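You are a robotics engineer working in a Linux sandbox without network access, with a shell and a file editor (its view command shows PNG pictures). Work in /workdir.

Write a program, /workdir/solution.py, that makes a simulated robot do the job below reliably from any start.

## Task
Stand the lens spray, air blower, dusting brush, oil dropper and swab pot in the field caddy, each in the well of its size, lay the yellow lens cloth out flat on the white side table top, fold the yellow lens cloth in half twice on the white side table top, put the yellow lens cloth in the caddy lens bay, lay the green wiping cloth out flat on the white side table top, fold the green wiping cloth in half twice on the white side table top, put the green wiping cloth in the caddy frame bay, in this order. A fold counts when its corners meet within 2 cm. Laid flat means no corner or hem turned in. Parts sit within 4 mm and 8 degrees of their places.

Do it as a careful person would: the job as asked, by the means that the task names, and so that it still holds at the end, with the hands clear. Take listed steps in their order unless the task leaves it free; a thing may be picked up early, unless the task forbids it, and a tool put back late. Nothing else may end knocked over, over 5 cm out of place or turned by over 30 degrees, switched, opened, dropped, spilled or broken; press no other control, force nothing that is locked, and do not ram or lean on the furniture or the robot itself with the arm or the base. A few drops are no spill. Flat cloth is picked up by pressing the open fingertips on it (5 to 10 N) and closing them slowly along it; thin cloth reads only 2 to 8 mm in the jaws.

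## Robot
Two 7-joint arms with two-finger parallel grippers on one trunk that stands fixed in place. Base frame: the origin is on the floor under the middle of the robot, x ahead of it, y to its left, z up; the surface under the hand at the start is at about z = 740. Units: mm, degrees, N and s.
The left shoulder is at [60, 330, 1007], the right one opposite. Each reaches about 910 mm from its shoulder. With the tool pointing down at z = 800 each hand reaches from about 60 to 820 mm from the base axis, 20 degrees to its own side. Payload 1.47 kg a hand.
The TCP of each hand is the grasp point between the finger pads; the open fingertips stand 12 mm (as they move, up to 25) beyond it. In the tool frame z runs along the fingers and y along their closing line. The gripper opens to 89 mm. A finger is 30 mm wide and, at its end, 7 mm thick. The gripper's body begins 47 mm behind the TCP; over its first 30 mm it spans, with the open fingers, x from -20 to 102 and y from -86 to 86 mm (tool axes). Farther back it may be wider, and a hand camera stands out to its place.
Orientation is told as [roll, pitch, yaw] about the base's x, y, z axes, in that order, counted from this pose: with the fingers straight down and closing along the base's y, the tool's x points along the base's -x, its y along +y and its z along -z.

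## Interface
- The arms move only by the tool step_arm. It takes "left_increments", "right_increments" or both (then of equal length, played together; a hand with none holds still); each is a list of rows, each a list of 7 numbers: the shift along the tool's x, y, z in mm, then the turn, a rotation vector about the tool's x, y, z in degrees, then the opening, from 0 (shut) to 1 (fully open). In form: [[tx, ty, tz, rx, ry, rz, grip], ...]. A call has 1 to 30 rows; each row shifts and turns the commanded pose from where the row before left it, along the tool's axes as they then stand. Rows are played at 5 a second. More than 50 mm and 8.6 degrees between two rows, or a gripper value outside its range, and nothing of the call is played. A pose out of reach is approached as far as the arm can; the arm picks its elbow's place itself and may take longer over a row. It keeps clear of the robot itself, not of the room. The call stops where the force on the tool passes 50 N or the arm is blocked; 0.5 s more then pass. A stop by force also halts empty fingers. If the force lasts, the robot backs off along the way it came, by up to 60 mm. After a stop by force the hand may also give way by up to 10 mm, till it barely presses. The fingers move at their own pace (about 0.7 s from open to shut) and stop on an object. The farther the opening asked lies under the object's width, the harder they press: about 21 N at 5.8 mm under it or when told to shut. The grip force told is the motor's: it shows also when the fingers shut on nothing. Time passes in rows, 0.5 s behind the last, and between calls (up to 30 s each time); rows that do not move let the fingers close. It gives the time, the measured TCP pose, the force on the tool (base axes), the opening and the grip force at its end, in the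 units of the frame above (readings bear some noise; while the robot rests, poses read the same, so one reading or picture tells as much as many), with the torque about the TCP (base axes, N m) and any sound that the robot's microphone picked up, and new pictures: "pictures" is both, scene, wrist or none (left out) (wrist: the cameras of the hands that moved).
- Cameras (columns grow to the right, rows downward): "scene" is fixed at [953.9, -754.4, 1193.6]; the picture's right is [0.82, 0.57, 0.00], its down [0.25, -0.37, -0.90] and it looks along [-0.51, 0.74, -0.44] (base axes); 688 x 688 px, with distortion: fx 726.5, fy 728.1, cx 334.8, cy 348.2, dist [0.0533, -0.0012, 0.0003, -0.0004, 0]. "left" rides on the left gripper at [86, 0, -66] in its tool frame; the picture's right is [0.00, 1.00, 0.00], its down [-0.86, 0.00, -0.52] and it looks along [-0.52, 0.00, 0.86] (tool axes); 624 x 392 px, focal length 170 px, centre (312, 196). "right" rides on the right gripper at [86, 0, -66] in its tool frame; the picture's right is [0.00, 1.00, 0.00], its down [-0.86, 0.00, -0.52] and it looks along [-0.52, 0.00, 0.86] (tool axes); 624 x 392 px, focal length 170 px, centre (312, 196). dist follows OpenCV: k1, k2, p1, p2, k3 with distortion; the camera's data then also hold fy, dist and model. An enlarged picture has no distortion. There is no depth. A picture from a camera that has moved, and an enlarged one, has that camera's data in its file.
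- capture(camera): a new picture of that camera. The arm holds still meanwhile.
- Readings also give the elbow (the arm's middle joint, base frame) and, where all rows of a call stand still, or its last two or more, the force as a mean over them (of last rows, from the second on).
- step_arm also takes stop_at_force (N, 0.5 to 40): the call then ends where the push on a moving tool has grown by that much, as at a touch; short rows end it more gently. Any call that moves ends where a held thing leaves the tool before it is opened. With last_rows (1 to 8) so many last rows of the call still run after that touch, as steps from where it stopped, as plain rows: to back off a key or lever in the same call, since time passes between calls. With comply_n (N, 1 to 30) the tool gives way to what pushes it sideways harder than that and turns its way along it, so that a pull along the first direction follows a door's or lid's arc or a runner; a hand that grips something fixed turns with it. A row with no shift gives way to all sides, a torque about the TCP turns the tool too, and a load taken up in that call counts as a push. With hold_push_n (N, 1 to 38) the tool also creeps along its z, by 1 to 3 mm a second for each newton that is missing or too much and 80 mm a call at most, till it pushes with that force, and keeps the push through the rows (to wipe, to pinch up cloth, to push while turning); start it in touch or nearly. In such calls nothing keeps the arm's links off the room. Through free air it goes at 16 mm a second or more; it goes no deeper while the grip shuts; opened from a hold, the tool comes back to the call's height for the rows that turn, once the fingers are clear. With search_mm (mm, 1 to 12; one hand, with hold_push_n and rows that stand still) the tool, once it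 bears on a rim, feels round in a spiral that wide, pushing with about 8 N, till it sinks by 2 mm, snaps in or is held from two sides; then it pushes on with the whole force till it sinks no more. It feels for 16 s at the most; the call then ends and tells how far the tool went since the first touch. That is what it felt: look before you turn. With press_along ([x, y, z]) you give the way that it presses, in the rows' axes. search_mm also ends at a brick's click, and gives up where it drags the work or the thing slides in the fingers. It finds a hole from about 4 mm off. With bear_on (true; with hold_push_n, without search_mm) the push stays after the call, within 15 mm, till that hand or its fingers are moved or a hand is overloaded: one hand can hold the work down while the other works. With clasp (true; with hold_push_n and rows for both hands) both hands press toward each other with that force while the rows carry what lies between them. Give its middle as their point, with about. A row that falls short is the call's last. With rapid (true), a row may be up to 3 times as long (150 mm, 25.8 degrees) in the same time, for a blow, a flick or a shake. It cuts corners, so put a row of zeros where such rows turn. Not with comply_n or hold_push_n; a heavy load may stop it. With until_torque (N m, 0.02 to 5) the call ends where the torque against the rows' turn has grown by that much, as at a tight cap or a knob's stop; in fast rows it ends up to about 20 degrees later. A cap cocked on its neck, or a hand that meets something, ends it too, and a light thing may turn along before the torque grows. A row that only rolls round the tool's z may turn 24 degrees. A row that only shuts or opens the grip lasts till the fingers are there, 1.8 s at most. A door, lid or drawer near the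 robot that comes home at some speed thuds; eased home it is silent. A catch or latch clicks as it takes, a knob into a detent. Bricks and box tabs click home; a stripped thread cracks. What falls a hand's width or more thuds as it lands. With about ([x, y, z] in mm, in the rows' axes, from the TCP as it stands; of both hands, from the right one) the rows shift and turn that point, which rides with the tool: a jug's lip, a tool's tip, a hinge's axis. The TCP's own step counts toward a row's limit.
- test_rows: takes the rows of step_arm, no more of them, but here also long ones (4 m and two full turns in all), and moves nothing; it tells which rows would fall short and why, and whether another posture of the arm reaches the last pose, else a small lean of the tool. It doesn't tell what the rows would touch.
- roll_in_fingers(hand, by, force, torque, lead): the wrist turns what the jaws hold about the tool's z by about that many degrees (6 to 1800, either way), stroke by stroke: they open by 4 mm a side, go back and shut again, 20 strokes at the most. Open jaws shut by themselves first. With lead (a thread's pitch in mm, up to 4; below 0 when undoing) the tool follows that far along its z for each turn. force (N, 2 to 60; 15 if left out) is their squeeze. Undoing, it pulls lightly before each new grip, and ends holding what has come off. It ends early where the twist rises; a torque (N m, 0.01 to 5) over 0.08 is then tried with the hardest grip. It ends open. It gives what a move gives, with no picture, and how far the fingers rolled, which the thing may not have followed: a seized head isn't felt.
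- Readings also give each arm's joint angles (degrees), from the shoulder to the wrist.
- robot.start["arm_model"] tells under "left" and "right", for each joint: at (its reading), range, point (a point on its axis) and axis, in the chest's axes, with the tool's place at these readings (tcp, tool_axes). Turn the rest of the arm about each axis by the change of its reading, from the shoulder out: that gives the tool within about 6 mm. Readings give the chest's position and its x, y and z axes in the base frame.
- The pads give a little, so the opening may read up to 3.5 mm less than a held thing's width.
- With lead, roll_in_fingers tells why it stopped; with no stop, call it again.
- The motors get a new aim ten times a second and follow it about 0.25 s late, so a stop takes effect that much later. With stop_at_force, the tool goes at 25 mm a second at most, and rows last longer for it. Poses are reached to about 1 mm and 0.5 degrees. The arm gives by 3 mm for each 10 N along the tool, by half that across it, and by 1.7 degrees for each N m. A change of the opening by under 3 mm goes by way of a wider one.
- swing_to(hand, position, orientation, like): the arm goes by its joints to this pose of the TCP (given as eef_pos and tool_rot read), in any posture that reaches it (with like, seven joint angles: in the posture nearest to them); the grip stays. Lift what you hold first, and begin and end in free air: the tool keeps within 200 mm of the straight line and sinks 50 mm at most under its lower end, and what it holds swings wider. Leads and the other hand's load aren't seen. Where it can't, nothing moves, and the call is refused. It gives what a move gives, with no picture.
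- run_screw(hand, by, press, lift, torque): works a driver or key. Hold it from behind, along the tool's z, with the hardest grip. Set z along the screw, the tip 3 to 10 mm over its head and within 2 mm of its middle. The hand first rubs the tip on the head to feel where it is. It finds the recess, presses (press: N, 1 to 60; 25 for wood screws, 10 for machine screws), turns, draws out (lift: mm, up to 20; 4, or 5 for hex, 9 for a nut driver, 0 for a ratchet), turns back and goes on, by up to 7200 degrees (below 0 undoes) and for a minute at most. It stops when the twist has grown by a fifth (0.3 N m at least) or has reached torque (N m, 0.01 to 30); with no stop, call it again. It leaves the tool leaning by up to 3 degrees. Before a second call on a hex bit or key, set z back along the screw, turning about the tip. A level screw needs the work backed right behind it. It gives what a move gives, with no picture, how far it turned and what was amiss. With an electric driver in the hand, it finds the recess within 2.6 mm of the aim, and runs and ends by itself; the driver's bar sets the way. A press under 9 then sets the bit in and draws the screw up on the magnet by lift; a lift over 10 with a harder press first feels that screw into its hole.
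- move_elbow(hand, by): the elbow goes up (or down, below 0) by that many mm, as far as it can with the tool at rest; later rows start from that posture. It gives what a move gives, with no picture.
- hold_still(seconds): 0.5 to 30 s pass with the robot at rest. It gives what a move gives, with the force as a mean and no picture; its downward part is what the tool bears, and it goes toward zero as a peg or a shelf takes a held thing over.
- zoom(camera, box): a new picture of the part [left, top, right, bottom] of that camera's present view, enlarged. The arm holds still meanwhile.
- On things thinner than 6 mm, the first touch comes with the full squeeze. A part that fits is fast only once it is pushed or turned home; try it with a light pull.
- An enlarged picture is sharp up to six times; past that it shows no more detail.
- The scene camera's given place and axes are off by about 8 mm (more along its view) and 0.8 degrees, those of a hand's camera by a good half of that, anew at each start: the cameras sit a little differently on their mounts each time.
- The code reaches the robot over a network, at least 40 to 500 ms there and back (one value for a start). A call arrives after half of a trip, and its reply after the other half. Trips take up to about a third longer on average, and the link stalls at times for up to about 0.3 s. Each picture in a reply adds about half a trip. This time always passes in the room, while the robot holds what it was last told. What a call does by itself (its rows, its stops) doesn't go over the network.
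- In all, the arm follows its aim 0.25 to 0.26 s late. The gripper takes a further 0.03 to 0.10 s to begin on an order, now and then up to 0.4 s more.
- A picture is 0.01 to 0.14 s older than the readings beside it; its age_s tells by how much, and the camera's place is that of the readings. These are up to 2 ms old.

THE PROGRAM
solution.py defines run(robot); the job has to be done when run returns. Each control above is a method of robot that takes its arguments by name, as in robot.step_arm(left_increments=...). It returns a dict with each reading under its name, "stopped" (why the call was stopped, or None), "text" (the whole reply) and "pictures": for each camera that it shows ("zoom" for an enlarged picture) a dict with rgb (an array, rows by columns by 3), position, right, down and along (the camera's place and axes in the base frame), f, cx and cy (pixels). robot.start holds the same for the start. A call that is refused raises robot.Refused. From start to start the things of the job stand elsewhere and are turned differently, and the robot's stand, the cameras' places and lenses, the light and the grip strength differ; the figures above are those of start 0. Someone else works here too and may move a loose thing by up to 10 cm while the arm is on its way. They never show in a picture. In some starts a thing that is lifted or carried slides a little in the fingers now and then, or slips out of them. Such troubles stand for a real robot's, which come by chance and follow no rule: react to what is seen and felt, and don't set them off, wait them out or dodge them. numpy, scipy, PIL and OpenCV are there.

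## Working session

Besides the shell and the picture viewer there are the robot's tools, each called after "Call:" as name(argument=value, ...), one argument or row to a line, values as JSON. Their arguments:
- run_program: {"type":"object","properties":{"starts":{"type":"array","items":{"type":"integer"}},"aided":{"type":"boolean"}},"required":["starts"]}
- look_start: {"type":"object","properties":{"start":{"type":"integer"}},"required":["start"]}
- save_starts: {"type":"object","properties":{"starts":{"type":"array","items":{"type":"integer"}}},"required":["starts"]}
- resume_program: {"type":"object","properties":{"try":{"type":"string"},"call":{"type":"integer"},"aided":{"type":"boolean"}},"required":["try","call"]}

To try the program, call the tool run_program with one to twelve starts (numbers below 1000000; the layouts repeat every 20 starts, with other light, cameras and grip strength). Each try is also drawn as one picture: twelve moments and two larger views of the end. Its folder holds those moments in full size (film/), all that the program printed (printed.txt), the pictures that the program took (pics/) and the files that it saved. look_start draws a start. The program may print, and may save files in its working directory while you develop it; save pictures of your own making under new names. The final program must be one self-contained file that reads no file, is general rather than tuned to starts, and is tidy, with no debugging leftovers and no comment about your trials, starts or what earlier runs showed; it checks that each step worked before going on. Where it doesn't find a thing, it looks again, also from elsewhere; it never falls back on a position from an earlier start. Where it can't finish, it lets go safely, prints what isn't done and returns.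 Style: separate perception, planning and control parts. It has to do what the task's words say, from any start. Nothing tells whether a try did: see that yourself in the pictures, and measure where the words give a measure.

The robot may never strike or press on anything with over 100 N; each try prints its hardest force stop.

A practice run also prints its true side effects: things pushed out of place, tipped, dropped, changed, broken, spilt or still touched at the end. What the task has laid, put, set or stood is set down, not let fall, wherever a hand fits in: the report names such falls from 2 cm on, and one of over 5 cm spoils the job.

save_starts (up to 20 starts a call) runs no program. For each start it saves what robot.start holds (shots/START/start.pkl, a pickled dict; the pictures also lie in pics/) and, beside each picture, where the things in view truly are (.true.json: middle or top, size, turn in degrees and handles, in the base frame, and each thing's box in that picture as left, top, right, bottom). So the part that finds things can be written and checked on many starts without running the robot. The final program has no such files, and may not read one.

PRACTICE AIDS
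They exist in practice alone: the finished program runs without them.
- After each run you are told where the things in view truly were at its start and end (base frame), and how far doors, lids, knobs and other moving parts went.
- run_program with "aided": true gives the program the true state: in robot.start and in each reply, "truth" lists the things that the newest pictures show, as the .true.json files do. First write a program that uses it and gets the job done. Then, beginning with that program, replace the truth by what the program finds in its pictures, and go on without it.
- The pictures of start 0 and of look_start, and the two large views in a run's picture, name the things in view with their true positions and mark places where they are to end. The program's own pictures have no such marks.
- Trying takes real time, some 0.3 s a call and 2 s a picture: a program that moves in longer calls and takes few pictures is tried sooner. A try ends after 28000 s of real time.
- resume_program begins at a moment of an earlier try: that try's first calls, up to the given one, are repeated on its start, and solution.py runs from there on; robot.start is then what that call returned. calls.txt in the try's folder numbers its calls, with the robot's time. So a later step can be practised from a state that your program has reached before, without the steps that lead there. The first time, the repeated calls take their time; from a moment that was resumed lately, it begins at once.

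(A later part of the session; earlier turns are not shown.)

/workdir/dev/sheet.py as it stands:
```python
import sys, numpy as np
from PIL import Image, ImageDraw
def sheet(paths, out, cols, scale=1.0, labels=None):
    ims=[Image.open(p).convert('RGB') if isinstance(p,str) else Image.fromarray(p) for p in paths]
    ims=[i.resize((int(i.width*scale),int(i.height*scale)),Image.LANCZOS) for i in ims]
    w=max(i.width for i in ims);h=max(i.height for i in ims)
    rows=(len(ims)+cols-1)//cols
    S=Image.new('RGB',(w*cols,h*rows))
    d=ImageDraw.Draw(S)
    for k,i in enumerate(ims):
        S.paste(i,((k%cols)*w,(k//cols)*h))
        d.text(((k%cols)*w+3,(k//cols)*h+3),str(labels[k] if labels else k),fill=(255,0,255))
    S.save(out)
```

Call:
run_program(
  starts=[0,1,4],
  aided=true,
)

```text
start 0: the program ran to its end; ended at 42 s after 42 calls; force stops 0; side effects: none; picture: runs/003_start0/film.png
truly, at the start (base frame, mm): dusting brush middle [456.0, 71.0, 785.0], turned 96.0 degrees; lens spray middle [407.0, -5.0, 790.0], turned -105.0 degrees; oil dropper middle [397.0, 150.0, 772.0], turned -116.0 degrees; air blower middle [592.0, 2.0, 799.0], turned -49.0 degrees; swab pot middle [536.0, 107.0, 780.0], turned -38.0 degrees; yellow lens cloth middle [467.0, 313.0, 755.0], its own corners [[390.0, 346.0, 741.0], [441.0, 320.0, 741.0], [547.0, 216.0, 741.0], [405.0, 313.0, 760.0]], 27% lying open; white side table top top [610.0, 98.0, 740.0], turned -90.0 degrees; caddy lens bay top [444.0, -177.0, 744.0], turned -90.0 degrees; green wiping cloth middle [615.0, 322.0, 757.0], its own corners [[648.0, 371.0, 741.0], [671.0, 303.0, 742.0], [655.0, 305.0, 780.0], [521.0, 347.0, 741.0]], 26% lying open; caddy frame bay top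 [609.0, -177.0, 744.0], turned -90.0 degrees; field caddy middle [588.0, -177.0, 757.0], turned -90.0 degrees; stub aerial middle [545.0, -349.0, 795.0], turned -90.0 degrees; green key cap middle [383.0, -365.0, 775.0], turned -90.0 degrees; stub aerial middle [545.0, -393.0, 795.0], turned -90.0 degrees; round cell middle [433.0, -415.0, 781.0], turned -90.0 degrees; round cell middle [485.0, -415.0, 781.0], turned -90.0 degrees
truly, at the end (base frame, mm): dusting brush middle [456.0, 71.0, 785.0], turned 96.0 degrees; lens spray middle [407.0, -5.0, 790.0], turned -105.0 degrees; oil dropper middle [397.0, 150.0, 772.0], turned -116.0 degrees; air blower middle [592.0, 2.0, 799.0], turned -49.0 degrees; swab pot middle [536.0, 107.0, 780.0], turned -38.0 degrees; yellow lens cloth middle [467.0, 313.0, 755.0], its own corners [[390.0, 346.0, 741.0], [441.0, 320.0, 741.0], [547.0, 216.0, 741.0], [405.0, 313.0, 760.0]], 27% lying open; white side table top top [610.0, 98.0, 740.0], turned -90.0 degrees; caddy lens bay top [444.0, -177.0, 744.0], turned -90.0 degrees; green wiping cloth middle [615.0, 322.0, 757.0], its own corners [[648.0, 371.0, 741.0], [671.0, 303.0, 742.0], [655.0, 305.0, 780.0], [521.0, 347.0, 741.0]], 26% lying open; caddy frame bay top [609.0, -177.0, 744.0], turned -90.0 degrees; field caddy middle [588.0, -177.0, 757.0], turned -90.0 degrees; stub aerial middle [545.0, -349.0, 795.0], turned -90.0 degrees
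truly, parts that move: bench scale tare button slides from 0 (shut) to 2 (open) mm: -0 at the start, -0 to -0 on the way, -0 at the end
n force: [-0.17, -0.1, 0.09]
right_wrist_torque: [-0.03, 0.0, -0.01]
right_finger_gap: 89.0
right_gripper_force: 0.1
right_joint angles: [14.9, 14.1, 32.5, 113.7, -46.2, 41.0, 77.3]
right_elbow: [161.6, -273.2, 1277.5]
chest position: [0.0, 0.2, 1007.2]
chest axes: [[1.0, 0.0, 0.0], [0.0, 1.0, 0.0], [0.0, 0.0, 1.0]]
right hand would fall short: row 1 (row 1: the arm is stretched; short by 89.0 mm and 0.0 degrees; no clear posture reaches the last pose from here)
{'stopped': None, 'text': 'every row is in reach', 'every row is in reach': '', 'truth': [{'name': 'dusting brush', 'centre': [456.0, 71.0, 785.0], 'size': [29.0, 29.0, 90.0], 'yaw': 96.0, 'tilt': 0, 'foot_top_z': [740.0, 830.0]}, {'name': 'lens spray', 'centre': [407.0, -5.0, 790.0], 'size': [32.0, 32.0, 99.0], 'yaw': -105.0, 'tilt': 0, 'foot_top_z': [740.0, 839.0]}, {'name': 'oil dropper', 'centre': [397.0, 150.0, 772.0], 'size': [16.0, 16.0, 64.0], 'yaw': -116.0, 'tilt': 0, 'foot_top_z': [740.0, 804.0]}, {'name': 'air blower', 'centre': [592.0, 2.0, 799.0], 'size': [44.0, 44.0, 118.0], 'yaw': -49.0, 'tilt': 0, 'foot_top_z': [740.0, 858.0]}, {'name': 'swab pot', 'centre': [536.0, 107.0, 780.0], 'size': [50.0, 50.0, 80.0], 'yaw': -38.0, 'tilt': 0, 'foot_top_z': [740.0, 820.0]}, {'name': 'yellow lens cloth', 'centre': [467.0, 313.0, 755.0], 'corners': [[547.0, 216.0, 741.0], [472.0, 410.0, 759.0], [390.0, 346.0, 741.0], [504.0, 198.0, 745.0]], 'top_z': 782.0, 'own_corners': [[390.0, 346.0, 741.0], [441.0, 320.0, 741.0], [547.0, 216.0, 741.0], [405.0, 313.0, 760.0]], 'lies_open': 0.27}, {'name': 'white side table top', 'top': [610.0, 98.0, 740.0], 'size': [763.0, 570.0], 'yaw': -90.0},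 {'name': 'caddy lens bay', 'top': [444.0, -177.0, 744.0], 'size': [176.0, 162.0], 'yaw': -90.0}, {'name': 'green wiping cloth', 'centre': [615.0, 322.0, 757.0], 'corners': [[672.0, 262.0, 750.0], [614.0, 385.0, 746.0], [521.0, 347.0, 741.0], [609.0, 238.0, 763.0]], 'top_z': 789.0, 'own_corners': [[648.0, 371.0, 741.0], [671.0, 303.0, 742.0], [655.0, 305.0, 780.0], [521.0, 347.0, 741.0]], 'lies_open': 0.26}, {'name': 'caddy frame bay', 'top': [609.0, -177.0, 744.0], 'size': [176.0, 162.0], 'yaw': -90.0}, {'name': 'field caddy', 'centre': [588.0, -177.0, 757.0], 'size': [182.0, 456.0, 34.0], 'yaw': -90.0, 'tilt': 0, 'foot_top_z': [740.0, 774.0]}, {'name': 'stub aerial', 'centre': [545.0, -349.0, 795.0], 'size': [13.0, 13.0, 50.0], 'yaw': -90.0, 'tilt': 0, 'foot_top_z': [770.0, 820.0]}], 'pictures': {}}
84.9948570728302

start 1: the program ran to its end; ended at 57 s after 42 calls; force stops 0; side effects: none; picture: runs/003_start1/film.png
truly, at the start (base frame, mm): dusting brush middle [451.0, 97.0, 785.0], turned 59.0 degrees; lens spray middle [601.0, 62.0, 790.0], turned 105.0 degrees; oil dropper middle [577.0, 140.0, 772.0], turned -123.0 degrees; air blower middle [456.0, 20.0, 799.0], turned -97.0 degrees; swab pot middle [531.0, 72.0, 780.0], turned 120.0 degrees; yellow lens cloth middle [517.0, 313.0, 755.0], its own corners [[440.0, 346.0, 741.0], [491.0, 320.0, 741.0], [597.0, 216.0, 741.0], [455.0, 313.0, 760.0]], 27% lying open; white side table top top [660.0, 98.0, 740.0], turned -90.0 degrees; caddy lens bay top [494.0, -177.0, 744.0], turned -90.0 degrees; green wiping cloth middle [665.0, 322.0, 757.0], its own corners [[698.0, 371.0, 741.0], [721.0, 303.0, 742.0], [705.0, 305.0, 780.0], [571.0, 347.0, 741.0]], 26% lying open;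 caddy frame bay top [659.0, -177.0, 744.0], turned -90.0 degrees; field caddy middle [638.0, -177.0, 757.0], turned -90.0 degrees; stub aerial middle [595.0, -349.0, 795.0], turned -90.0 degrees; green key cap middle [433.0, -365.0, 775.0], turned -90.0 degrees; stub aerial middle [595.0, -393.0, 795.0], turned -90.0 degrees; round cell middle [483.0, -415.0, 781.0], turned -90.0 degrees; red key cap middle [433.0, -415.0, 775.0], turned -90.0 degrees
truly, at the end (base frame, mm): dusting brush middle [451.0, 97.0, 785.0], turned 59.0 degrees; lens spray middle [601.0, 62.0, 790.0], turned 105.0 degrees; oil dropper middle [577.0, 140.0, 772.0], turned -123.0 degrees; air blower middle [456.0, 20.0, 799.0], turned -97.0 degrees; swab pot middle [531.0, 72.0, 780.0], turned 120.0 degrees; yellow lens cloth middle [517.0, 313.0, 755.0], its own corners [[440.0, 346.0, 741.0], [491.0, 320.0, 741.0], [597.0, 216.0, 741.0], [455.0, 313.0, 760.0]], 27% lying open; white side table top top [660.0, 98.0, 740.0], turned -90.0 degrees; caddy lens bay top [494.0, -177.0, 744.0], turned -90.0 degrees; green wiping cloth middle [665.0, 322.0, 757.0], its own corners [[698.0, 371.0, 741.0], [721.0, 303.0, 742.0], [705.0, 305.0, 780.0], [571.0, 347.0, 741.0]], 26% lying open; caddy frame bay top [659.0, -177.0, 744.0], turned -90.0 degrees; field caddy middle [638.0, -177.0, 757.0], turned -90.0 degrees; stub aerial middle [595.0, -349.0, 795.0], turned -90.0 degrees
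truly, parts that move: bench scale tare button slides from 0 (shut) to 2 (open) mm: -0 at the start, -0 to -0 on the way, -0 at the end
orce: [-0.29, 0.02, -0.01]
right_wrist_torque: [0.0, 0.0, -0.01]
right_finger_gap: 88.7
right_gripper_force: 0.0
right_joint angles: [29.5, 18.5, 13.3, 106.5, -39.4, 38.1, 68.8]
right_elbow: [176.9, -250.3, 1268.4]
chest position: [-0.0, -0.2, 1006.8]
chest axes: [[1.0, 0.0, 0.0], [0.0, 1.0, 0.0], [0.0, 0.0, 1.0]]
right hand would fall short: row 1 (row 1: the arm is stretched; short by 138.0 mm and 0.0 degrees; no clear posture reaches the last pose from here)
{'stopped': None, 'text': 'every row is in reach', 'every row is in reach': '', 'truth': [{'name': 'dusting brush', 'centre': [451.0, 97.0, 785.0], 'size': [29.0, 29.0, 90.0], 'yaw': 59.0, 'tilt': 0, 'foot_top_z': [740.0, 830.0]}, {'name': 'lens spray', 'centre': [601.0, 62.0, 790.0], 'size': [32.0, 32.0, 99.0], 'yaw': 105.0, 'tilt': 0, 'foot_top_z': [740.0, 839.0]}, {'name': 'oil dropper', 'centre': [577.0, 140.0, 772.0], 'size': [16.0, 16.0, 64.0], 'yaw': -123.0, 'tilt': 0, 'foot_top_z': [740.0, 804.0]}, {'name': 'air blower', 'centre': [456.0, 20.0, 799.0], 'size': [44.0, 44.0, 118.0], 'yaw': -97.0, 'tilt': 0, 'foot_top_z': [740.0, 858.0]}, {'name': 'swab pot', 'centre': [531.0, 72.0, 780.0], 'size': [50.0, 50.0, 80.0], 'yaw': 120.0, 'tilt': 0, 'foot_top_z': [740.0, 820.0]}, {'name': 'yellow lens cloth', 'centre': [517.0, 313.0, 755.0], 'corners': [[597.0, 216.0, 741.0], [522.0, 410.0, 759.0], [440.0, 346.0, 741.0], [554.0, 198.0, 745.0]], 'top_z': 782.0, 'own_corners': [[440.0, 346.0, 741.0], [491.0, 320.0, 741.0], [597.0, 216.0, 741.0], [455.0, 313.0, 760.0]], 'lies_open': 0.27}, {'name': 'white side table top', 'top': [660.0, 98.0, 740.0], 'size': [763.0, 570.0], 'yaw': -90.0},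 {'name': 'caddy lens bay', 'top': [494.0, -177.0, 744.0], 'size': [176.0, 162.0], 'yaw': -90.0}, {'name': 'green wiping cloth', 'centre': [665.0, 322.0, 757.0], 'corners': [[722.0, 262.0, 750.0], [664.0, 385.0, 746.0], [571.0, 347.0, 741.0], [659.0, 238.0, 763.0]], 'top_z': 789.0, 'own_corners': [[698.0, 371.0, 741.0], [721.0, 303.0, 742.0], [705.0, 305.0, 780.0], [571.0, 347.0, 741.0]], 'lies_open': 0.26}, {'name': 'caddy frame bay', 'top': [659.0, -177.0, 744.0], 'size': [176.0, 162.0], 'yaw': -90.0}, {'name': 'field caddy', 'centre': [638.0, -177.0, 757.0], 'size': [182.0, 456.0, 34.0], 'yaw': -90.0, 'tilt': 0, 'foot_top_z': [740.0, 774.0]}, {'name': 'stub aerial', 'centre': [595.0, -349.0, 795.0], 'size': [13.0, 13.0, 50.0], 'yaw': -90.0, 'tilt': 0, 'foot_top_z': [770.0, 820.0]}], 'pictures': {}}
103.17653799057007

start 4: the program ran to its end; ended at 45 s after 42 calls; force stops 0; side effects: none; picture: runs/003_start4/film.png
truly, at the start (base frame, mm): dusting brush middle [413.0, 228.0, 785.0], turned 14.0 degrees; lens spray middle [291.0, 83.0, 790.0], turned -128.0 degrees; oil dropper middle [365.0, 228.0, 772.0], turned 165.0 degrees; air blower middle [426.0, 86.0, 799.0], turned -48.0 degrees; swab pot middle [584.0, 158.0, 780.0], turned 41.0 degrees; yellow lens cloth middle [417.0, 413.0, 755.0], its own corners [[340.0, 447.0, 741.0], [391.0, 420.0, 741.0], [497.0, 316.0, 741.0], [355.0, 414.0, 760.0]], 27% lying open; white side table top top [560.0, 198.0, 740.0], turned -90.0 degrees; caddy lens bay top [394.0, -77.0, 744.0], turned -90.0 degrees; green wiping cloth middle [564.0, 423.0, 757.0], its own corners [[598.0, 471.0, 741.0], [621.0, 403.0, 742.0], [605.0, 406.0, 780.0], [471.0, 448.0, 741.0]], 26% lying open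; caddy frame bay top [559.0, -77.0, 744.0], turned -90.0 degrees; field caddy middle [538.0, -77.0, 757.0], turned -90.0 degrees; stub aerial middle [495.0, -249.0, 795.0], turned -90.0 degrees; stub aerial middle [495.0, -293.0, 795.0], turned -90.0 degrees; green key cap middle [333.0, -265.0, 775.0], turned -90.0 degrees; bench scale middle [645.0, -285.0, 769.0], turned -90.0 degrees; round cell middle [435.0, -315.0, 781.0], turned -90.0 degrees
truly, at the end (base frame, mm): dusting brush middle [413.0, 228.0, 785.0], turned 14.0 degrees; lens spray middle [291.0, 83.0, 790.0], turned -128.0 degrees; oil dropper middle [365.0, 228.0, 772.0], turned 165.0 degrees; air blower middle [426.0, 86.0, 799.0], turned -48.0 degrees; swab pot middle [584.0, 158.0, 780.0], turned 41.0 degrees; yellow lens cloth middle [417.0, 413.0, 755.0], its own corners [[340.0, 447.0, 741.0], [391.0, 420.0, 741.0], [497.0, 316.0, 741.0], [355.0, 414.0, 760.0]], 27% lying open; white side table top top [560.0, 198.0, 740.0], turned -90.0 degrees; caddy lens bay top [394.0, -77.0, 744.0], turned -90.0 degrees; green wiping cloth middle [564.0, 423.0, 757.0], its own corners [[598.0, 471.0, 741.0], [621.0, 403.0, 742.0], [605.0, 406.0, 780.0], [471.0, 448.0, 741.0]], 26% lying open; caddy frame bay top [559.0, -77.0, 744.0], turned -90.0 degrees; field caddy middle [538.0, -77.0, 757.0], turned -90.0 degrees; stub aerial middle [495.0, -249.0, 795.0], turned -90.0 degrees
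truly, parts that move: bench scale tare button slides from 0 (shut) to 2 (open) mm: -0 at the start, -0 to -0 on the way, -0 at the end
rce: [-0.14, 0.16, -0.18]
right_wrist_torque: [0.03, -0.01, -0.02]
right_finger_gap: 89.0
right_gripper_force: 0.1
right_joint angles: [31.4, 23.1, 30.2, 100.6, -48.9, 52.6, 86.3]
right_elbow: [179.4, -226.4, 1263.6]
chest position: [-0.1, -0.0, 1007.0]
chest axes: [[1.0, 0.0, 0.0], [0.0, 1.0, 0.0], [0.0, 0.0, 1.0]]
right hand would fall short: row 1 (row 1: the arm is stretched; short by 112.0 mm and 0.0 degrees; no clear posture reaches the last pose from here)
{'stopped': None, 'text': 'every row is in reach', 'every row is in reach': '', 'truth': [{'name': 'dusting brush', 'centre': [413.0, 228.0, 785.0], 'size': [29.0, 29.0, 90.0], 'yaw': 14.0, 'tilt': 0, 'foot_top_z': [740.0, 830.0]}, {'name': 'lens spray', 'centre': [291.0, 83.0, 790.0], 'size': [32.0, 32.0, 99.0], 'yaw': -128.0, 'tilt': 0, 'foot_top_z': [740.0, 839.0]}, {'name': 'oil dropper', 'centre': [365.0, 228.0, 772.0], 'size': [16.0, 16.0, 64.0], 'yaw': 165.0, 'tilt': 0, 'foot_top_z': [740.0, 804.0]}, {'name': 'air blower', 'centre': [426.0, 86.0, 799.0], 'size': [44.0, 44.0, 118.0], 'yaw': -48.0, 'tilt': 0, 'foot_top_z': [740.0, 858.0]}, {'name': 'swab pot', 'centre': [584.0, 158.0, 780.0], 'size': [50.0, 50.0, 80.0], 'yaw': 41.0, 'tilt': 0, 'foot_top_z': [740.0, 820.0]}, {'name': 'yellow lens cloth', 'centre': [417.0, 413.0, 755.0], 'corners': [[497.0, 316.0, 741.0], [422.0, 510.0, 759.0], [340.0, 447.0, 741.0], [454.0, 298.0, 745.0]], 'top_z': 782.0, 'own_corners': [[340.0, 447.0, 741.0], [391.0, 420.0, 741.0], [497.0, 316.0, 741.0], [355.0, 414.0, 760.0]], 'lies_open': 0.27}, {'name': 'white side table top', 'top': [560.0, 198.0, 740.0], 'size': [763.0, 570.0], 'yaw':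 -90.0}, {'name': 'caddy lens bay', 'top': [394.0, -77.0, 744.0], 'size': [176.0, 162.0], 'yaw': -90.0}, {'name': 'green wiping cloth', 'centre': [564.0, 423.0, 757.0], 'corners': [[622.0, 362.0, 750.0], [564.0, 485.0, 746.0], [471.0, 448.0, 741.0], [559.0, 338.0, 763.0]], 'top_z': 789.0, 'own_corners': [[598.0, 471.0, 741.0], [621.0, 403.0, 742.0], [605.0, 406.0, 780.0], [471.0, 448.0, 741.0]], 'lies_open': 0.26}, {'name': 'caddy frame bay', 'top': [559.0, -77.0, 744.0], 'size': [176.0, 162.0], 'yaw': -90.0}, {'name': 'field caddy', 'centre': [538.0, -77.0, 757.0], 'size': [182.0, 456.0, 34.0], 'yaw': -90.0, 'tilt': 0, 'foot_top_z': [740.0, 774.0]}, {'name': 'stub aerial', 'centre': [495.0, -249.0, 795.0], 'size': [13.0, 13.0, 50.0], 'yaw': -90.0, 'tilt': 0, 'foot_top_z': [770.0, 820.0]}], 'pictures': {}}
90.96635818481445
```

```bash
cd /workdir; head -27 runs/003_start0/printed.txt | cut -c1-130; python3 -c "
import sys,glob; sys.path.insert(0,'dev')
from sheet import sheet
f=sorted(glob.glob('runs/003_start0/pics/*.png'))[3:]
print([x[-14:] for x in f])
sheet([x for x in f if 'scene' not in x],'viz/s0.png',4,0.75)
"
```

```text
arrive right t 1.2 [459.9, -101.6, 960.1] [0.0, 0.1, 0.0] F [0.6, -0.1, 0.7] gap 89.0 gf 0.1
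  rest right t 2.2 [460.0, -101.7, 960.1] [0.0, 0.0, 0.0] F [-0.3, 0.0, 0.8] gap 89.0 gf 0.1
zero rows right t 3.3 [460.0, -101.7, 960.0] [0.0, 0.0, 0.0] F [0.3, -1.1, -0.2] gap 89.0 gf 0.0
arrive right t 6.1 [459.7, -102.0, 960.0] [-0.1, -0.1, -85.1] F [0.2, 1.0, -0.3] gap 89.0 gf 0.2
  rest right t 7.2 [459.7, -102.0, 960.0] [-0.1, -0.1, -84.9] F [-0.9, -0.5, 0.3] gap 89.0 gf 0.0
arrive right t 10.0 [460.2, -101.8, 960.2] [-0.1, -0.2, -170.4] F [0.3, 0.0, 0.6] gap 89.0 gf 0.0
  rest right t 11.1 [460.2, -101.8, 960.2] [-0.1, -0.2, -170.2] F [0.5, 0.4, 0.1] gap 89.0 gf 0.0
arrive right t 12.6 [509.2, -151.1, 929.5] [0.1, 30.2, -169.6] F [-0.3, -0.3, -0.2] gap 89.0 gf 0.0
  rest right t 13.6 [509.4, -151.7, 929.2] [0.1, 30.2, -169.7] F [-0.1, -0.4, 0.5] gap 89.0 gf 0.1
arrive right t 16.7 [459.5, -202.1, 929.8] [-0.4, 0.0, 100.0] F [0.1, 0.5, 0.0] gap 89.0 gf 0.0
  rest right t 17.8 [459.4, -202.1, 929.8] [-0.3, 0.1, 100.1] F [0.0, 0.5, 0.7] gap 89.0 gf 0.1
arrive right t 19.5 [460.7, -201.6, 930.7] [-0.1, 29.9, 119.7] F [0.4, -0.3, 0.1] gap 89.0 gf 0.1
  rest right t 20.5 [460.3, -201.5, 930.6] [-0.1, 29.8, 119.6] F [-0.7, 0.4, 0.3] gap 89.0 gf 0.1
arrive right t 23.2 [710.2, -176.7, 898.5] [0.0, 29.9, -169.8] F [0.7, 0.7, -0.2] gap 89.0 gf 0.0
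  rest right t 24.2 [710.0, -176.7, 898.8] [0.0, 30.0, -169.8] F [0.4, 0.5, 0.7] gap 89.0 gf 0.1
arrive right t 25.6 [748.8, -177.2, 859.3] [0.0, 29.6, -170.4] F [-0.5, 0.5, -0.2] gap 89.0 gf 0.1
  rest right t 26.6 [748.8, -177.3, 859.5] [0.0, 29.7, -170.4] F [1.1, 0.0, -0.3] gap 89.0 gf 0.1
arrive right t 28.4 [751.2, -223.6, 861.3] [0.2, 35.2, -139.7] F [0.2, -0.4, -0.9] gap 89.0 gf 0.1
  rest right t 29.4 [750.5, -222.8, 861.1] [0.1, 35.2, -139.7] F [0.7, -0.2, -0.3] gap 89.0 gf 0.0
arrive right t 32.7 [559.5, 47.0, 938.3] [-0.1, 29.7, -140.0] F [-0.9, -0.7, -0.6] gap 89.0 gf 0.1
  rest right t 33.8 [559.4, 47.0, 938.3] [-0.1, 29.7, -140.0] F [0.3, 0.5, 0.6] gap 89.0 gf 0.0
arrive right t 36.7 [510.9, 49.3, 940.9] [0.2, 29.9, -90.1] F [0.0, -0.5, 0.4] gap 89.0 gf 0.0
  rest right t 37.7 [510.8, 49.3, 940.8] [0.2, 29.9, -90.1] F [-0.2, 0.2, -0.5] gap 89.0 gf 0.0
arrive right t 40.8 [511.6, 47.8, 940.4] [0.0, 30.3, -179.9] F [-0.4, -1.2, 0.3] gap 89.0 gf 0.0
  rest right t 41.9 [510.9, 48.6, 940.3] [-0.1, 30.2, -179.9] F [0.1, -0.4, -0.5] gap 89.0 gf 0.1
t: 41.9
left_eef_pos: [408.7, 344.1, 1050.8]
['/003_right.png', '/008_right.png', '/011_right.png', '/015_right.png', '/019_right.png', '/022_right.png', '/026_right.png', 's/027_zoom.png', '/030_right.png', 's/031_zoom.png', '/035_right.png', '/039_right.png', '/042_right.png', '/046_right.png', '/049_scene.png']
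```

View /workdir/viz/s0.png

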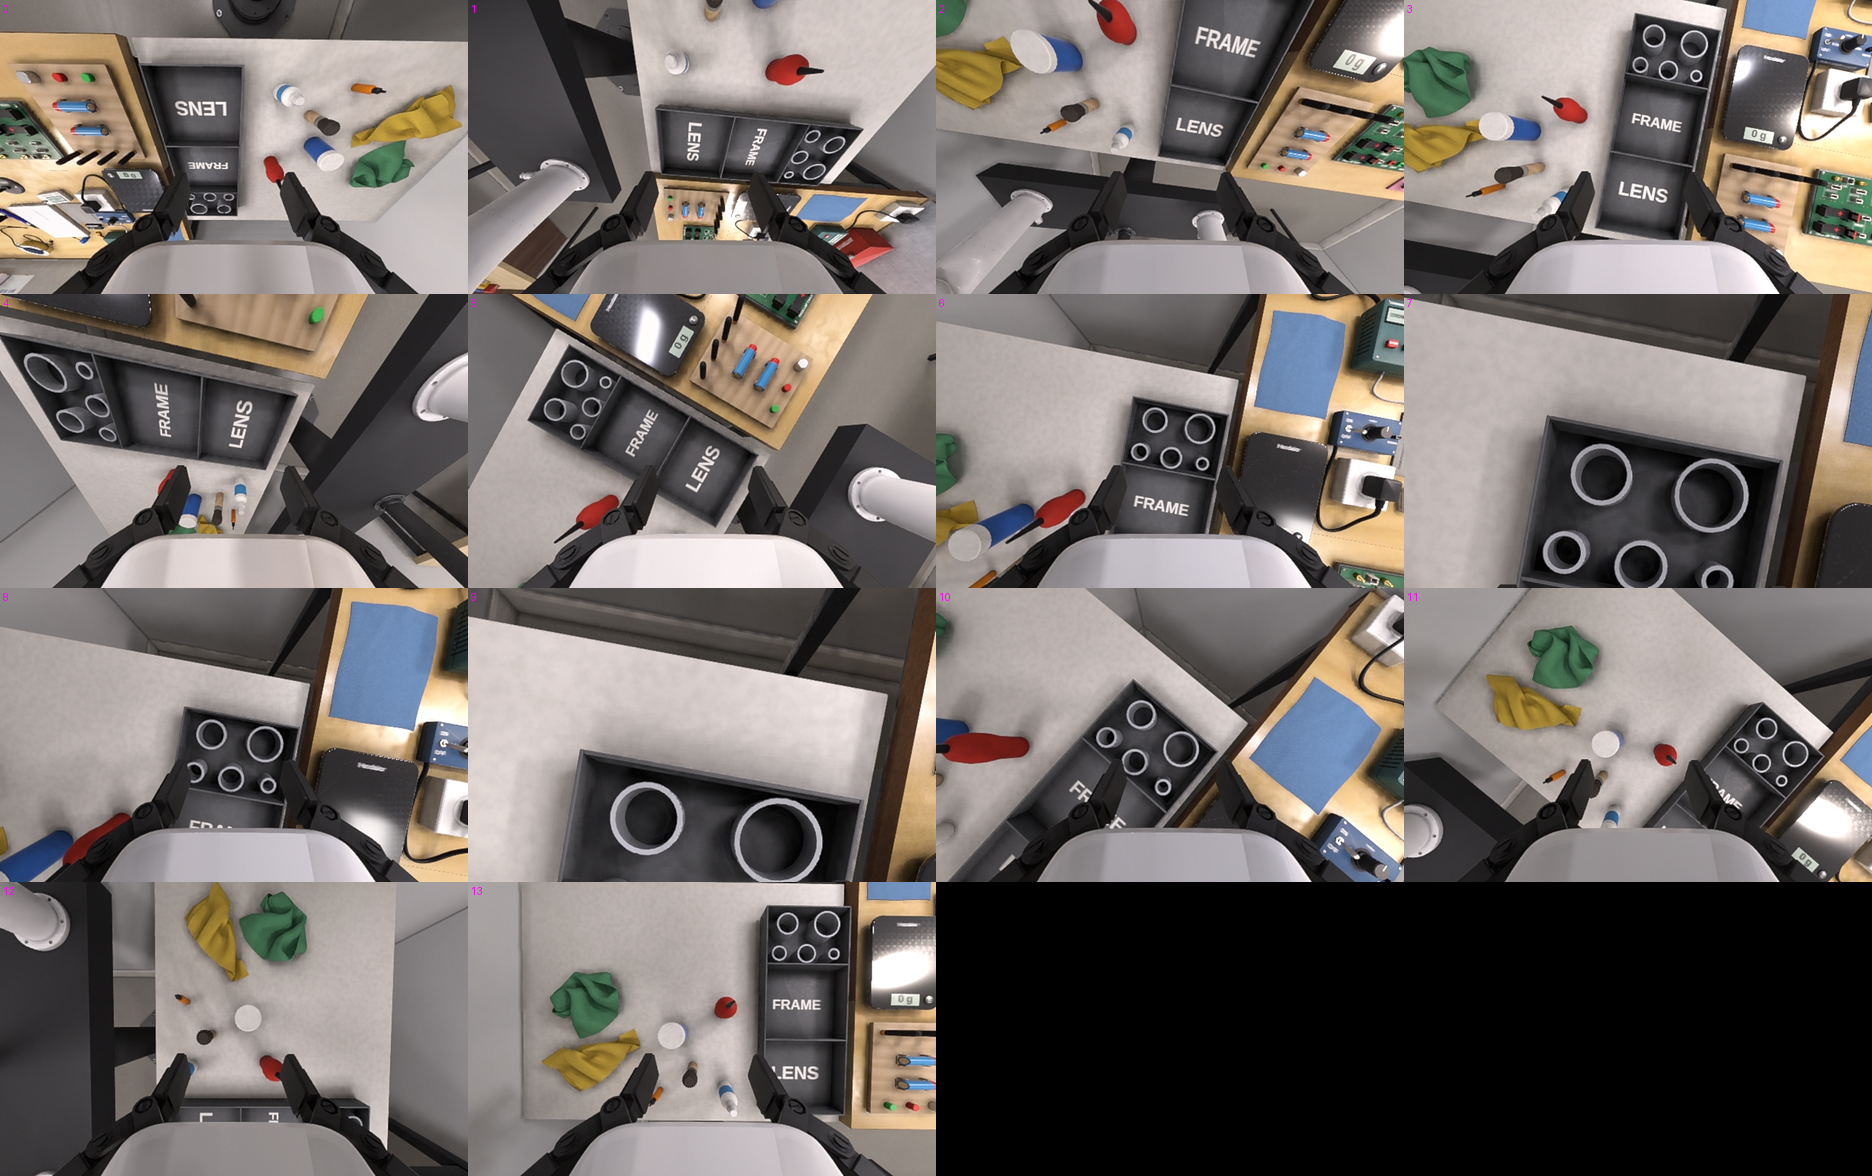

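```bash
cd /workdir; cat > dev/io_.py <<'E'
import json, glob, numpy as np
from PIL import Image
def load(path):
    d = json.load(open(path.replace('.png', '.json')))
    d = {k: (np.array(v) if isinstance(v, list) else v) for k, v in d.items()}
    d['rgb'] = np.array(Image.open(path).convert('RGB')); d['path'] = path
    return d
def pics(run, kind=''):
    return [load(p) for p in sorted(glob.glob(f'/workdir/runs/{run}/pics/*{kind}.png'))]
E
cat > dev/cal_test.py <<'E'
import sys; sys.path.insert(0,'/workdir/dev')
import numpy as np, cv2, time, itertools
from io_ import *
from scipy.spatial.transform import Rotation as Rot
from scipy.optimize import least_squares
def axes(p):
    A=np.stack([p['right'],p['down'],p['along']],1); U,_,V=np.linalg.svd(A); return U@V
def feats(p):
    g=cv2.cvtColor(p['rgb'],cv2.COLOR_RGB2GRAY)
    m=np.full(g.shape,255,np.uint8)
    cv2.fillPoly(m,[np.array([[30,392],[215,205],[270,205],[270,300],[354,300],[354,205],[409,205],[594,392]])],0)
    k,d=cv2.SIFT_create(1500,contrastThreshold=0.02,enable_precise_upscale=True).detectAndCompute(g,m)
    uv=np.array([x.pt for x in k]); return uv,d
def calib(P,off=0.5,fitf=False,verbose=True):
    F=[feats(p) for p in P]; A=[axes(p) for p in P]
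    I=[];J=[];U=[];V=[]
    for i,j in itertools.combinations(range(len(P)),2):
        for m,n in cv2.BFMatcher().knnMatch(F[i][1],F[j][1],k=2):
            if m.distance<0.75*n.distance:
                I.append(i);J.append(j);U.append(F[i][0][m.queryIdx]);V.append(F[j][0][m.trainIdx])
    I=np.array(I);J=np.array(J);U=np.array(U);V=np.array(V);A=np.array(A);C=np.array([p['position'] for p in P])
    c=np.array([312,196.])-off
    def res(x,k,full=False):
        f=170.5*(1+(x[6]/100 if len(x)>6 else 0))
        Ac=A@Rot.from_rotvec(x[3:6],degrees=True).as_matrix(); Cc=C+A@x[:3]
        a=np.einsum('nij,nj->ni',Ac[I[k]],np.c_[(U[k]-c)/f,np.ones(k.sum())]); b=np.einsum('nij,nj->ni',Ac[J[k]],np.c_[(V[k]-c)/f,np.ones(k.sum())])
        t=Cc[J[k]]-Cc[I[k]]
        na=np.cross(t,b); nb=np.cross(t,a)
        e=(a*na).sum(1)
        ga=np.einsum('nij,ni->nj',Ac[I[k]],na)[:,:2]; gb=np.einsum('nij,ni->nj',Ac[J[k]],nb)[:,:2]
        return f*e/np.sqrt((ga**2).sum(1)+(gb**2).sum(1))
    x=np.zeros(7 if fitf else 6); k=np.linalg.norm(C[I]-C[J],axis=1)>30; al=k.copy()
    for gate,s in ((8,2),(2,.5),(1,.3)):
        r=np.full(len(I),99.); r[al]=res(x,al); k=abs(r)<gate
        S=least_squares(res,x,args=(k,),loss='cauchy',f_scale=s); x=S.x
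    r=res(x,k); cov=np.linalg.inv(S.jac.T@S.jac)*r.var()
    if verbose: print(len(I),k.sum(),'rms %.2f'%r.std(),x.round(2),np.sqrt(np.diag(cov)).round(2))
    return x
if __name__=='__main__':
    for s in (0,1,4):
        P=pics(f'003_start{s}','right')
        t=time.time(); calib(P); calib(P,0.0); calib(P,0.5,True); calib(P[0:5]); calib(P[5:]); calib([P[i] for i in (0,7,10,12)]);calib([P[i] for i in (0,4,7,10,12)]); print(time.time()-t)
E
python3 dev/cal_test.py
```

```text
4271 1851 rms 0.28 [ -3.04  -0.82 -10.81  -0.12   0.38  -0.48] [0.09 0.12 0.09 0.02 0.01 0.01]
4271 1860 rms 0.29 [ -2.18   0.18 -10.9   -0.11   0.39  -0.47] [0.1  0.13 0.1  0.02 0.02 0.01]
4271 1855 rms 0.28 [ -3.04  -0.77 -10.04  -0.12   0.38  -0.48  -0.3 ] [0.09 0.12 0.26 0.02 0.01 0.01 0.1 ]
788 497 rms 0.27 [ -2.97   0.24 -10.64  -0.02   0.35  -0.43] [0.15 0.36 0.19 0.05 0.04 0.06]
1523 560 rms 0.32 [ -2.83  -0.82 -11.2   -0.13   0.37  -0.47] [0.27 0.18 0.36 0.03 0.03 0.02]
315 120 rms 0.29 [-2.62 -1.43 -8.88 -0.21  0.38 -0.47] [0.91 0.28 2.28 0.03 0.08 0.03]
648 299 rms 0.47 [ -3.45   0.41 -12.25  -0.06   0.42  -0.47] [0.42 0.81 2.1  0.07 0.05 0.03]
3.487335205078125
4007 1748 rms 0.28 [ 3.69  2.05  7.01 -0.28  0.03  0.03] [0.09 0.1  0.09 0.02 0.01 0.01]
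4007 1749 rms 0.28 [ 4.34  3.07  7.   -0.27  0.06  0.04] [0.09 0.11 0.1  0.02 0.02 0.01]
4007 1751 rms 0.28 [ 3.68  2.06  7.28 -0.28  0.03  0.03 -0.1 ] [0.09 0.1  0.27 0.02 0.01 0.01 0.1 ]
758 466 rms 0.26 [ 3.65  1.93  6.93 -0.43 -0.01  0.19] [0.24 0.37 0.22 0.08 0.04 0.09]
1337 494 rms 0.35 [ 1.68  2.35  8.46 -0.26  0.24 -0.05] [0.04 0.24 0.38 0.04 0.01 0.02]
299 130 rms 0.35 [ 4.47 -1.2  13.23 -0.55 -0.04  0.05] [1.33 0.3  2.21 0.05 0.16 0.06]
610 302 rms 0.28 [ 4.09  1.64  8.13 -0.28 -0.02  0.03] [0.29 0.45 1.24 0.04 0.04 0.02]
3.5387682914733887
3262 1667 rms 0.30 [-0.53  1.    3.77  0.08  0.5   0.14] [0.08 0.12 0.1  0.02 0.01 0.01]
3262 1665 rms 0.30 [0.47 1.99 3.66 0.09 0.47 0.15] [0.1  0.13 0.1  0.02 0.02 0.01]
3262 1664 rms 0.29 [-0.52  0.95  3.25  0.07  0.5   0.14  0.21] [0.07 0.13 0.34 0.02 0.01 0.01 0.13]
596 441 rms 0.31 [-0.59  1.23  4.13  0.13  0.52  0.21] [0.09 0.4  0.22 0.07 0.02 0.05]
1151 447 rms 0.33 [-0.52  0.99  3.6   0.06  0.47  0.09] [0.11 0.2  0.35 0.03 0.02 0.02]
279 136 rms 0.29 [0.24 1.24 2.24 0.05 0.38 0.11] [0.64 0.75 1.3  0.08 0.11 0.05]
543 308 rms 0.30 [-0.04  1.68  1.89  0.1   0.43  0.11] [0.31 0.51 1.08 0.05 0.05 0.02]
2.766843795776367
```

```bash
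cd /workdir; cat > dev/wells_test.py <<'E'
import sys; sys.path.insert(0,'/workdir/dev')
from cal_test import *
from scipy.ndimage import map_coordinates
class V:
    def __init__(s,p,x):
        A=axes(p); s.C=p['position']+A@x[:3]; s.A=A@Rot.from_rotvec(x[3:6],degrees=True).as_matrix()
        s.f=p['f']; s.c=np.array([p['cx'],p['cy']])-.5; s.rgb=p['rgb']; s.g=cv2.cvtColor(s.rgb,cv2.COLOR_RGB2GRAY).astype(np.float32)
    def proj(s,P):
        q=(np.asarray(P,float)-s.C)@s.A; return q[...,:2]/q[...,2:]*s.f+s.c
    def ortho(s,x0,x1,y0,y1,z,r):
        X,Y=np.meshgrid(np.arange(x1,x0,-r),np.arange(y1,y0,-r),indexing='ij')
        uv=s.proj(np.dstack([X,Y,0*X+z])).astype(np.float32)
        return cv2.remap(s.rgb,uv[...,0],uv[...,1],cv2.INTER_CUBIC)
if __name__=='__main__':
  for s,run2 in ((0,'002_start0'),(1,None),(4,None)):
    P=pics(f'003_start{s}','right'); x=calib(P)
    Z=pics(f'003_start{s}','zoom')
    vs=[V(p,x) for p in [P[7],P[8],P[9],Z[0],Z[1],P[5],P[6]]]
    if run2: vs+= [V(pics(run2,'zoom')[0],x)]
    cad={0:(588,-177),1:(638,-177),4:(538,-77)}[s]
    a=np.linspace(0,2*np.pi,90,endpoint=False); d=np.c_[np.cos(a),np.sin(a),0*a]
    for name,(dx,dy,r) in dict(drop=(133,-58,11),spray=(133,0,19.5),brush=(133,57,15),pot=(192,-38,27),blow=(192,38,22)).items():
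        from scipy.optimize import minimize
        def sc(q):
            t=0
            for v in vs:
                def m(rr):
                    uv=v.proj(q[:3]+rr*d); ok=(uv[:,0]>0)&(uv[:,0]<623)&(uv[:,1]>0)&(uv[:,1]<391)
                    return map_coordinates(v.g,uv.T[::-1],order=1)*ok
                t+=np.clip(m(q[3])-.5*m(q[3]-3)-.5*m(q[3]+3),-10,80).mean()
            return -t
        best=min((minimize(sc,[cad[0]+dx+i,cad[1]+dy+j,z,r],method='Nelder-Mead',options=dict(initial_simplex=np.array([cad[0]+dx+i,cad[1]+dy+j,z,r])+np.r_[np.zeros((1,4)),np.eye(4)*2],xatol=.03,fatol=.05)) for i in (-3,3) for j in (-2,2) for z in (772,)),key=lambda S:S.fun)
        print(name,(best.x-[cad[0],cad[1],0,0]).round(1),round(best.fun))
    if s==0:
        Image.fromarray(np.hstack([v.ortho(cad[0]+90,cad[0]+240,cad[1]-100,cad[1]+100,772,.25) for v in (vs[3],vs[-1])])).save('viz/s0.png')
E
python3 dev/wells_test.py
```

```text
4271 1851 rms 0.28 [ -3.04  -0.82 -10.81  -0.12   0.38  -0.48] [0.09 0.12 0.09 0.02 0.01 0.01]
drop [128.2 -59.8 769.9  10.4] -534
spray [1.281e+02 3.000e-01 7.698e+02 1.840e+01] -542
brush [127.5  60.  770.4  14.6] -526
pot [192.5 -42.6 769.5  26.5] -639
blow [191.1  42.7 770.7  21.5] -633
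4007 1748 rms 0.28 [ 3.69  2.05  7.01 -0.28  0.03  0.03] [0.09 0.1  0.09 0.02 0.01 0.01]
drop [127.8 -59.5 770.3  10.5] -452
spray [1.278e+02 6.000e-01 7.706e+02 1.850e+01] -459
brush [127.2  60.2 771.1  14.5] -471
pot [192.  -42.3 770.5  26.5] -549
blow [191.2  43.5 771.1  21.5] -550
3262 1667 rms 0.30 [-0.53  1.    3.77  0.08  0.5   0.14] [0.08 0.12 0.1  0.02 0.01 0.01]
drop [129.3 -60.1 770.3  10.5] -454
spray [ 1.292e+02 -1.000e-01  7.703e+02  1.870e+01] -464
brush [129.1  59.5 770.5  14.4] -462
pot [193.5 -43.3 769.9  26.6] -547
blow [192.2  42.5 770.9  21.5] -560
```

View /workdir/viz/s0.png

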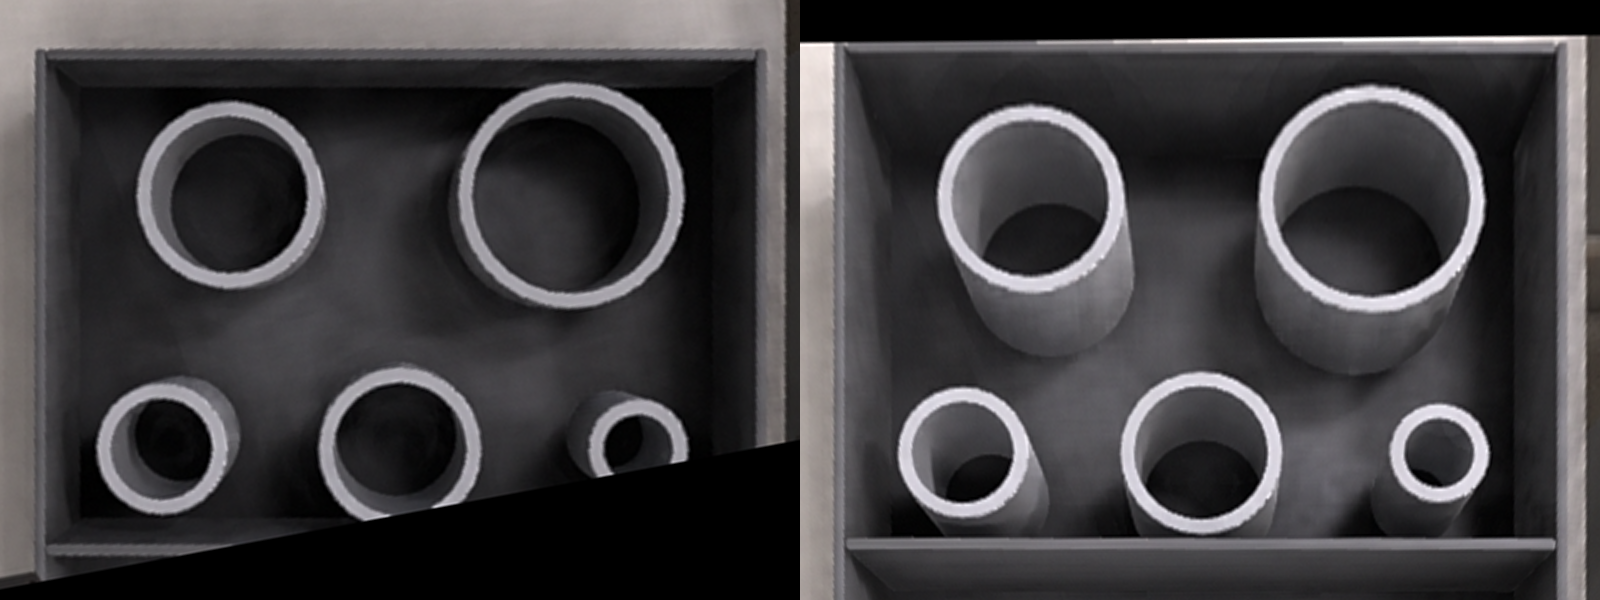

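```bash
cd /workdir; cat > dev/prof_test.py <<'E'
import sys; sys.path.insert(0,'/workdir/dev')
from wells_test import *
from PIL import ImageDraw
Z=pics('002_start0','zoom')[3]
items=dict(spray=(407,-5),brush=(456,71),drop=(397,150),blow=(592,2),pot=(536,107))
P=pics('003_start0','right'); x=calib(P)
def side(v,c):
    d=np.r_[c,0]-v.C*[1,1,0]; d/=np.linalg.norm(d); e=np.array([d[1],-d[0],0])
    Zs,S=np.meshgrid(np.arange(130,-20,-.2),np.arange(-35,35,.2),indexing='ij')
    uv=v.proj(np.r_[c,740]+S[...,None]*e+Zs[...,None]*[0,0,1]).astype(np.float32)
    im=cv2.remap(v.rgb,uv[...,0],uv[...,1],cv2.INTER_CUBIC)
    for z in range(0,130,10):
        r=int((130-z)/.2); im[r,::4]=(255,0,255); cv2.putText(im,str(z),(0,r),0,.4,(255,0,255))
    for s in range(-30,31,10): im[::6,int((s+35)/.2)]=(0,255,0)
    print(round(np.degrees(np.arctan2(v.C[2]-790,np.linalg.norm(v.C[:2]-c)))),end=' ')
    return im
v=V(Z,np.zeros(6))
a=np.hstack([side(v,c) for c in items.values()])
v=V(P[5],x); v2=V(P[9],x); v3=V(P[3],x)
b=np.hstack([side(w,c) for w,c in zip([v,v3,v3,V(P[8],x),V(P[7],x)],items.values())])
Image.fromarray(np.vstack([a,b])).save('viz/s0.png')
E
python3 dev/prof_test.py
```

```text
4271 1851 rms 0.28 [ -3.04  -0.82 -10.81  -0.12   0.38  -0.48] [0.09 0.12 0.09 0.02 0.01 0.01]
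24 23 21 26 23 36 54 41 35 32 
```

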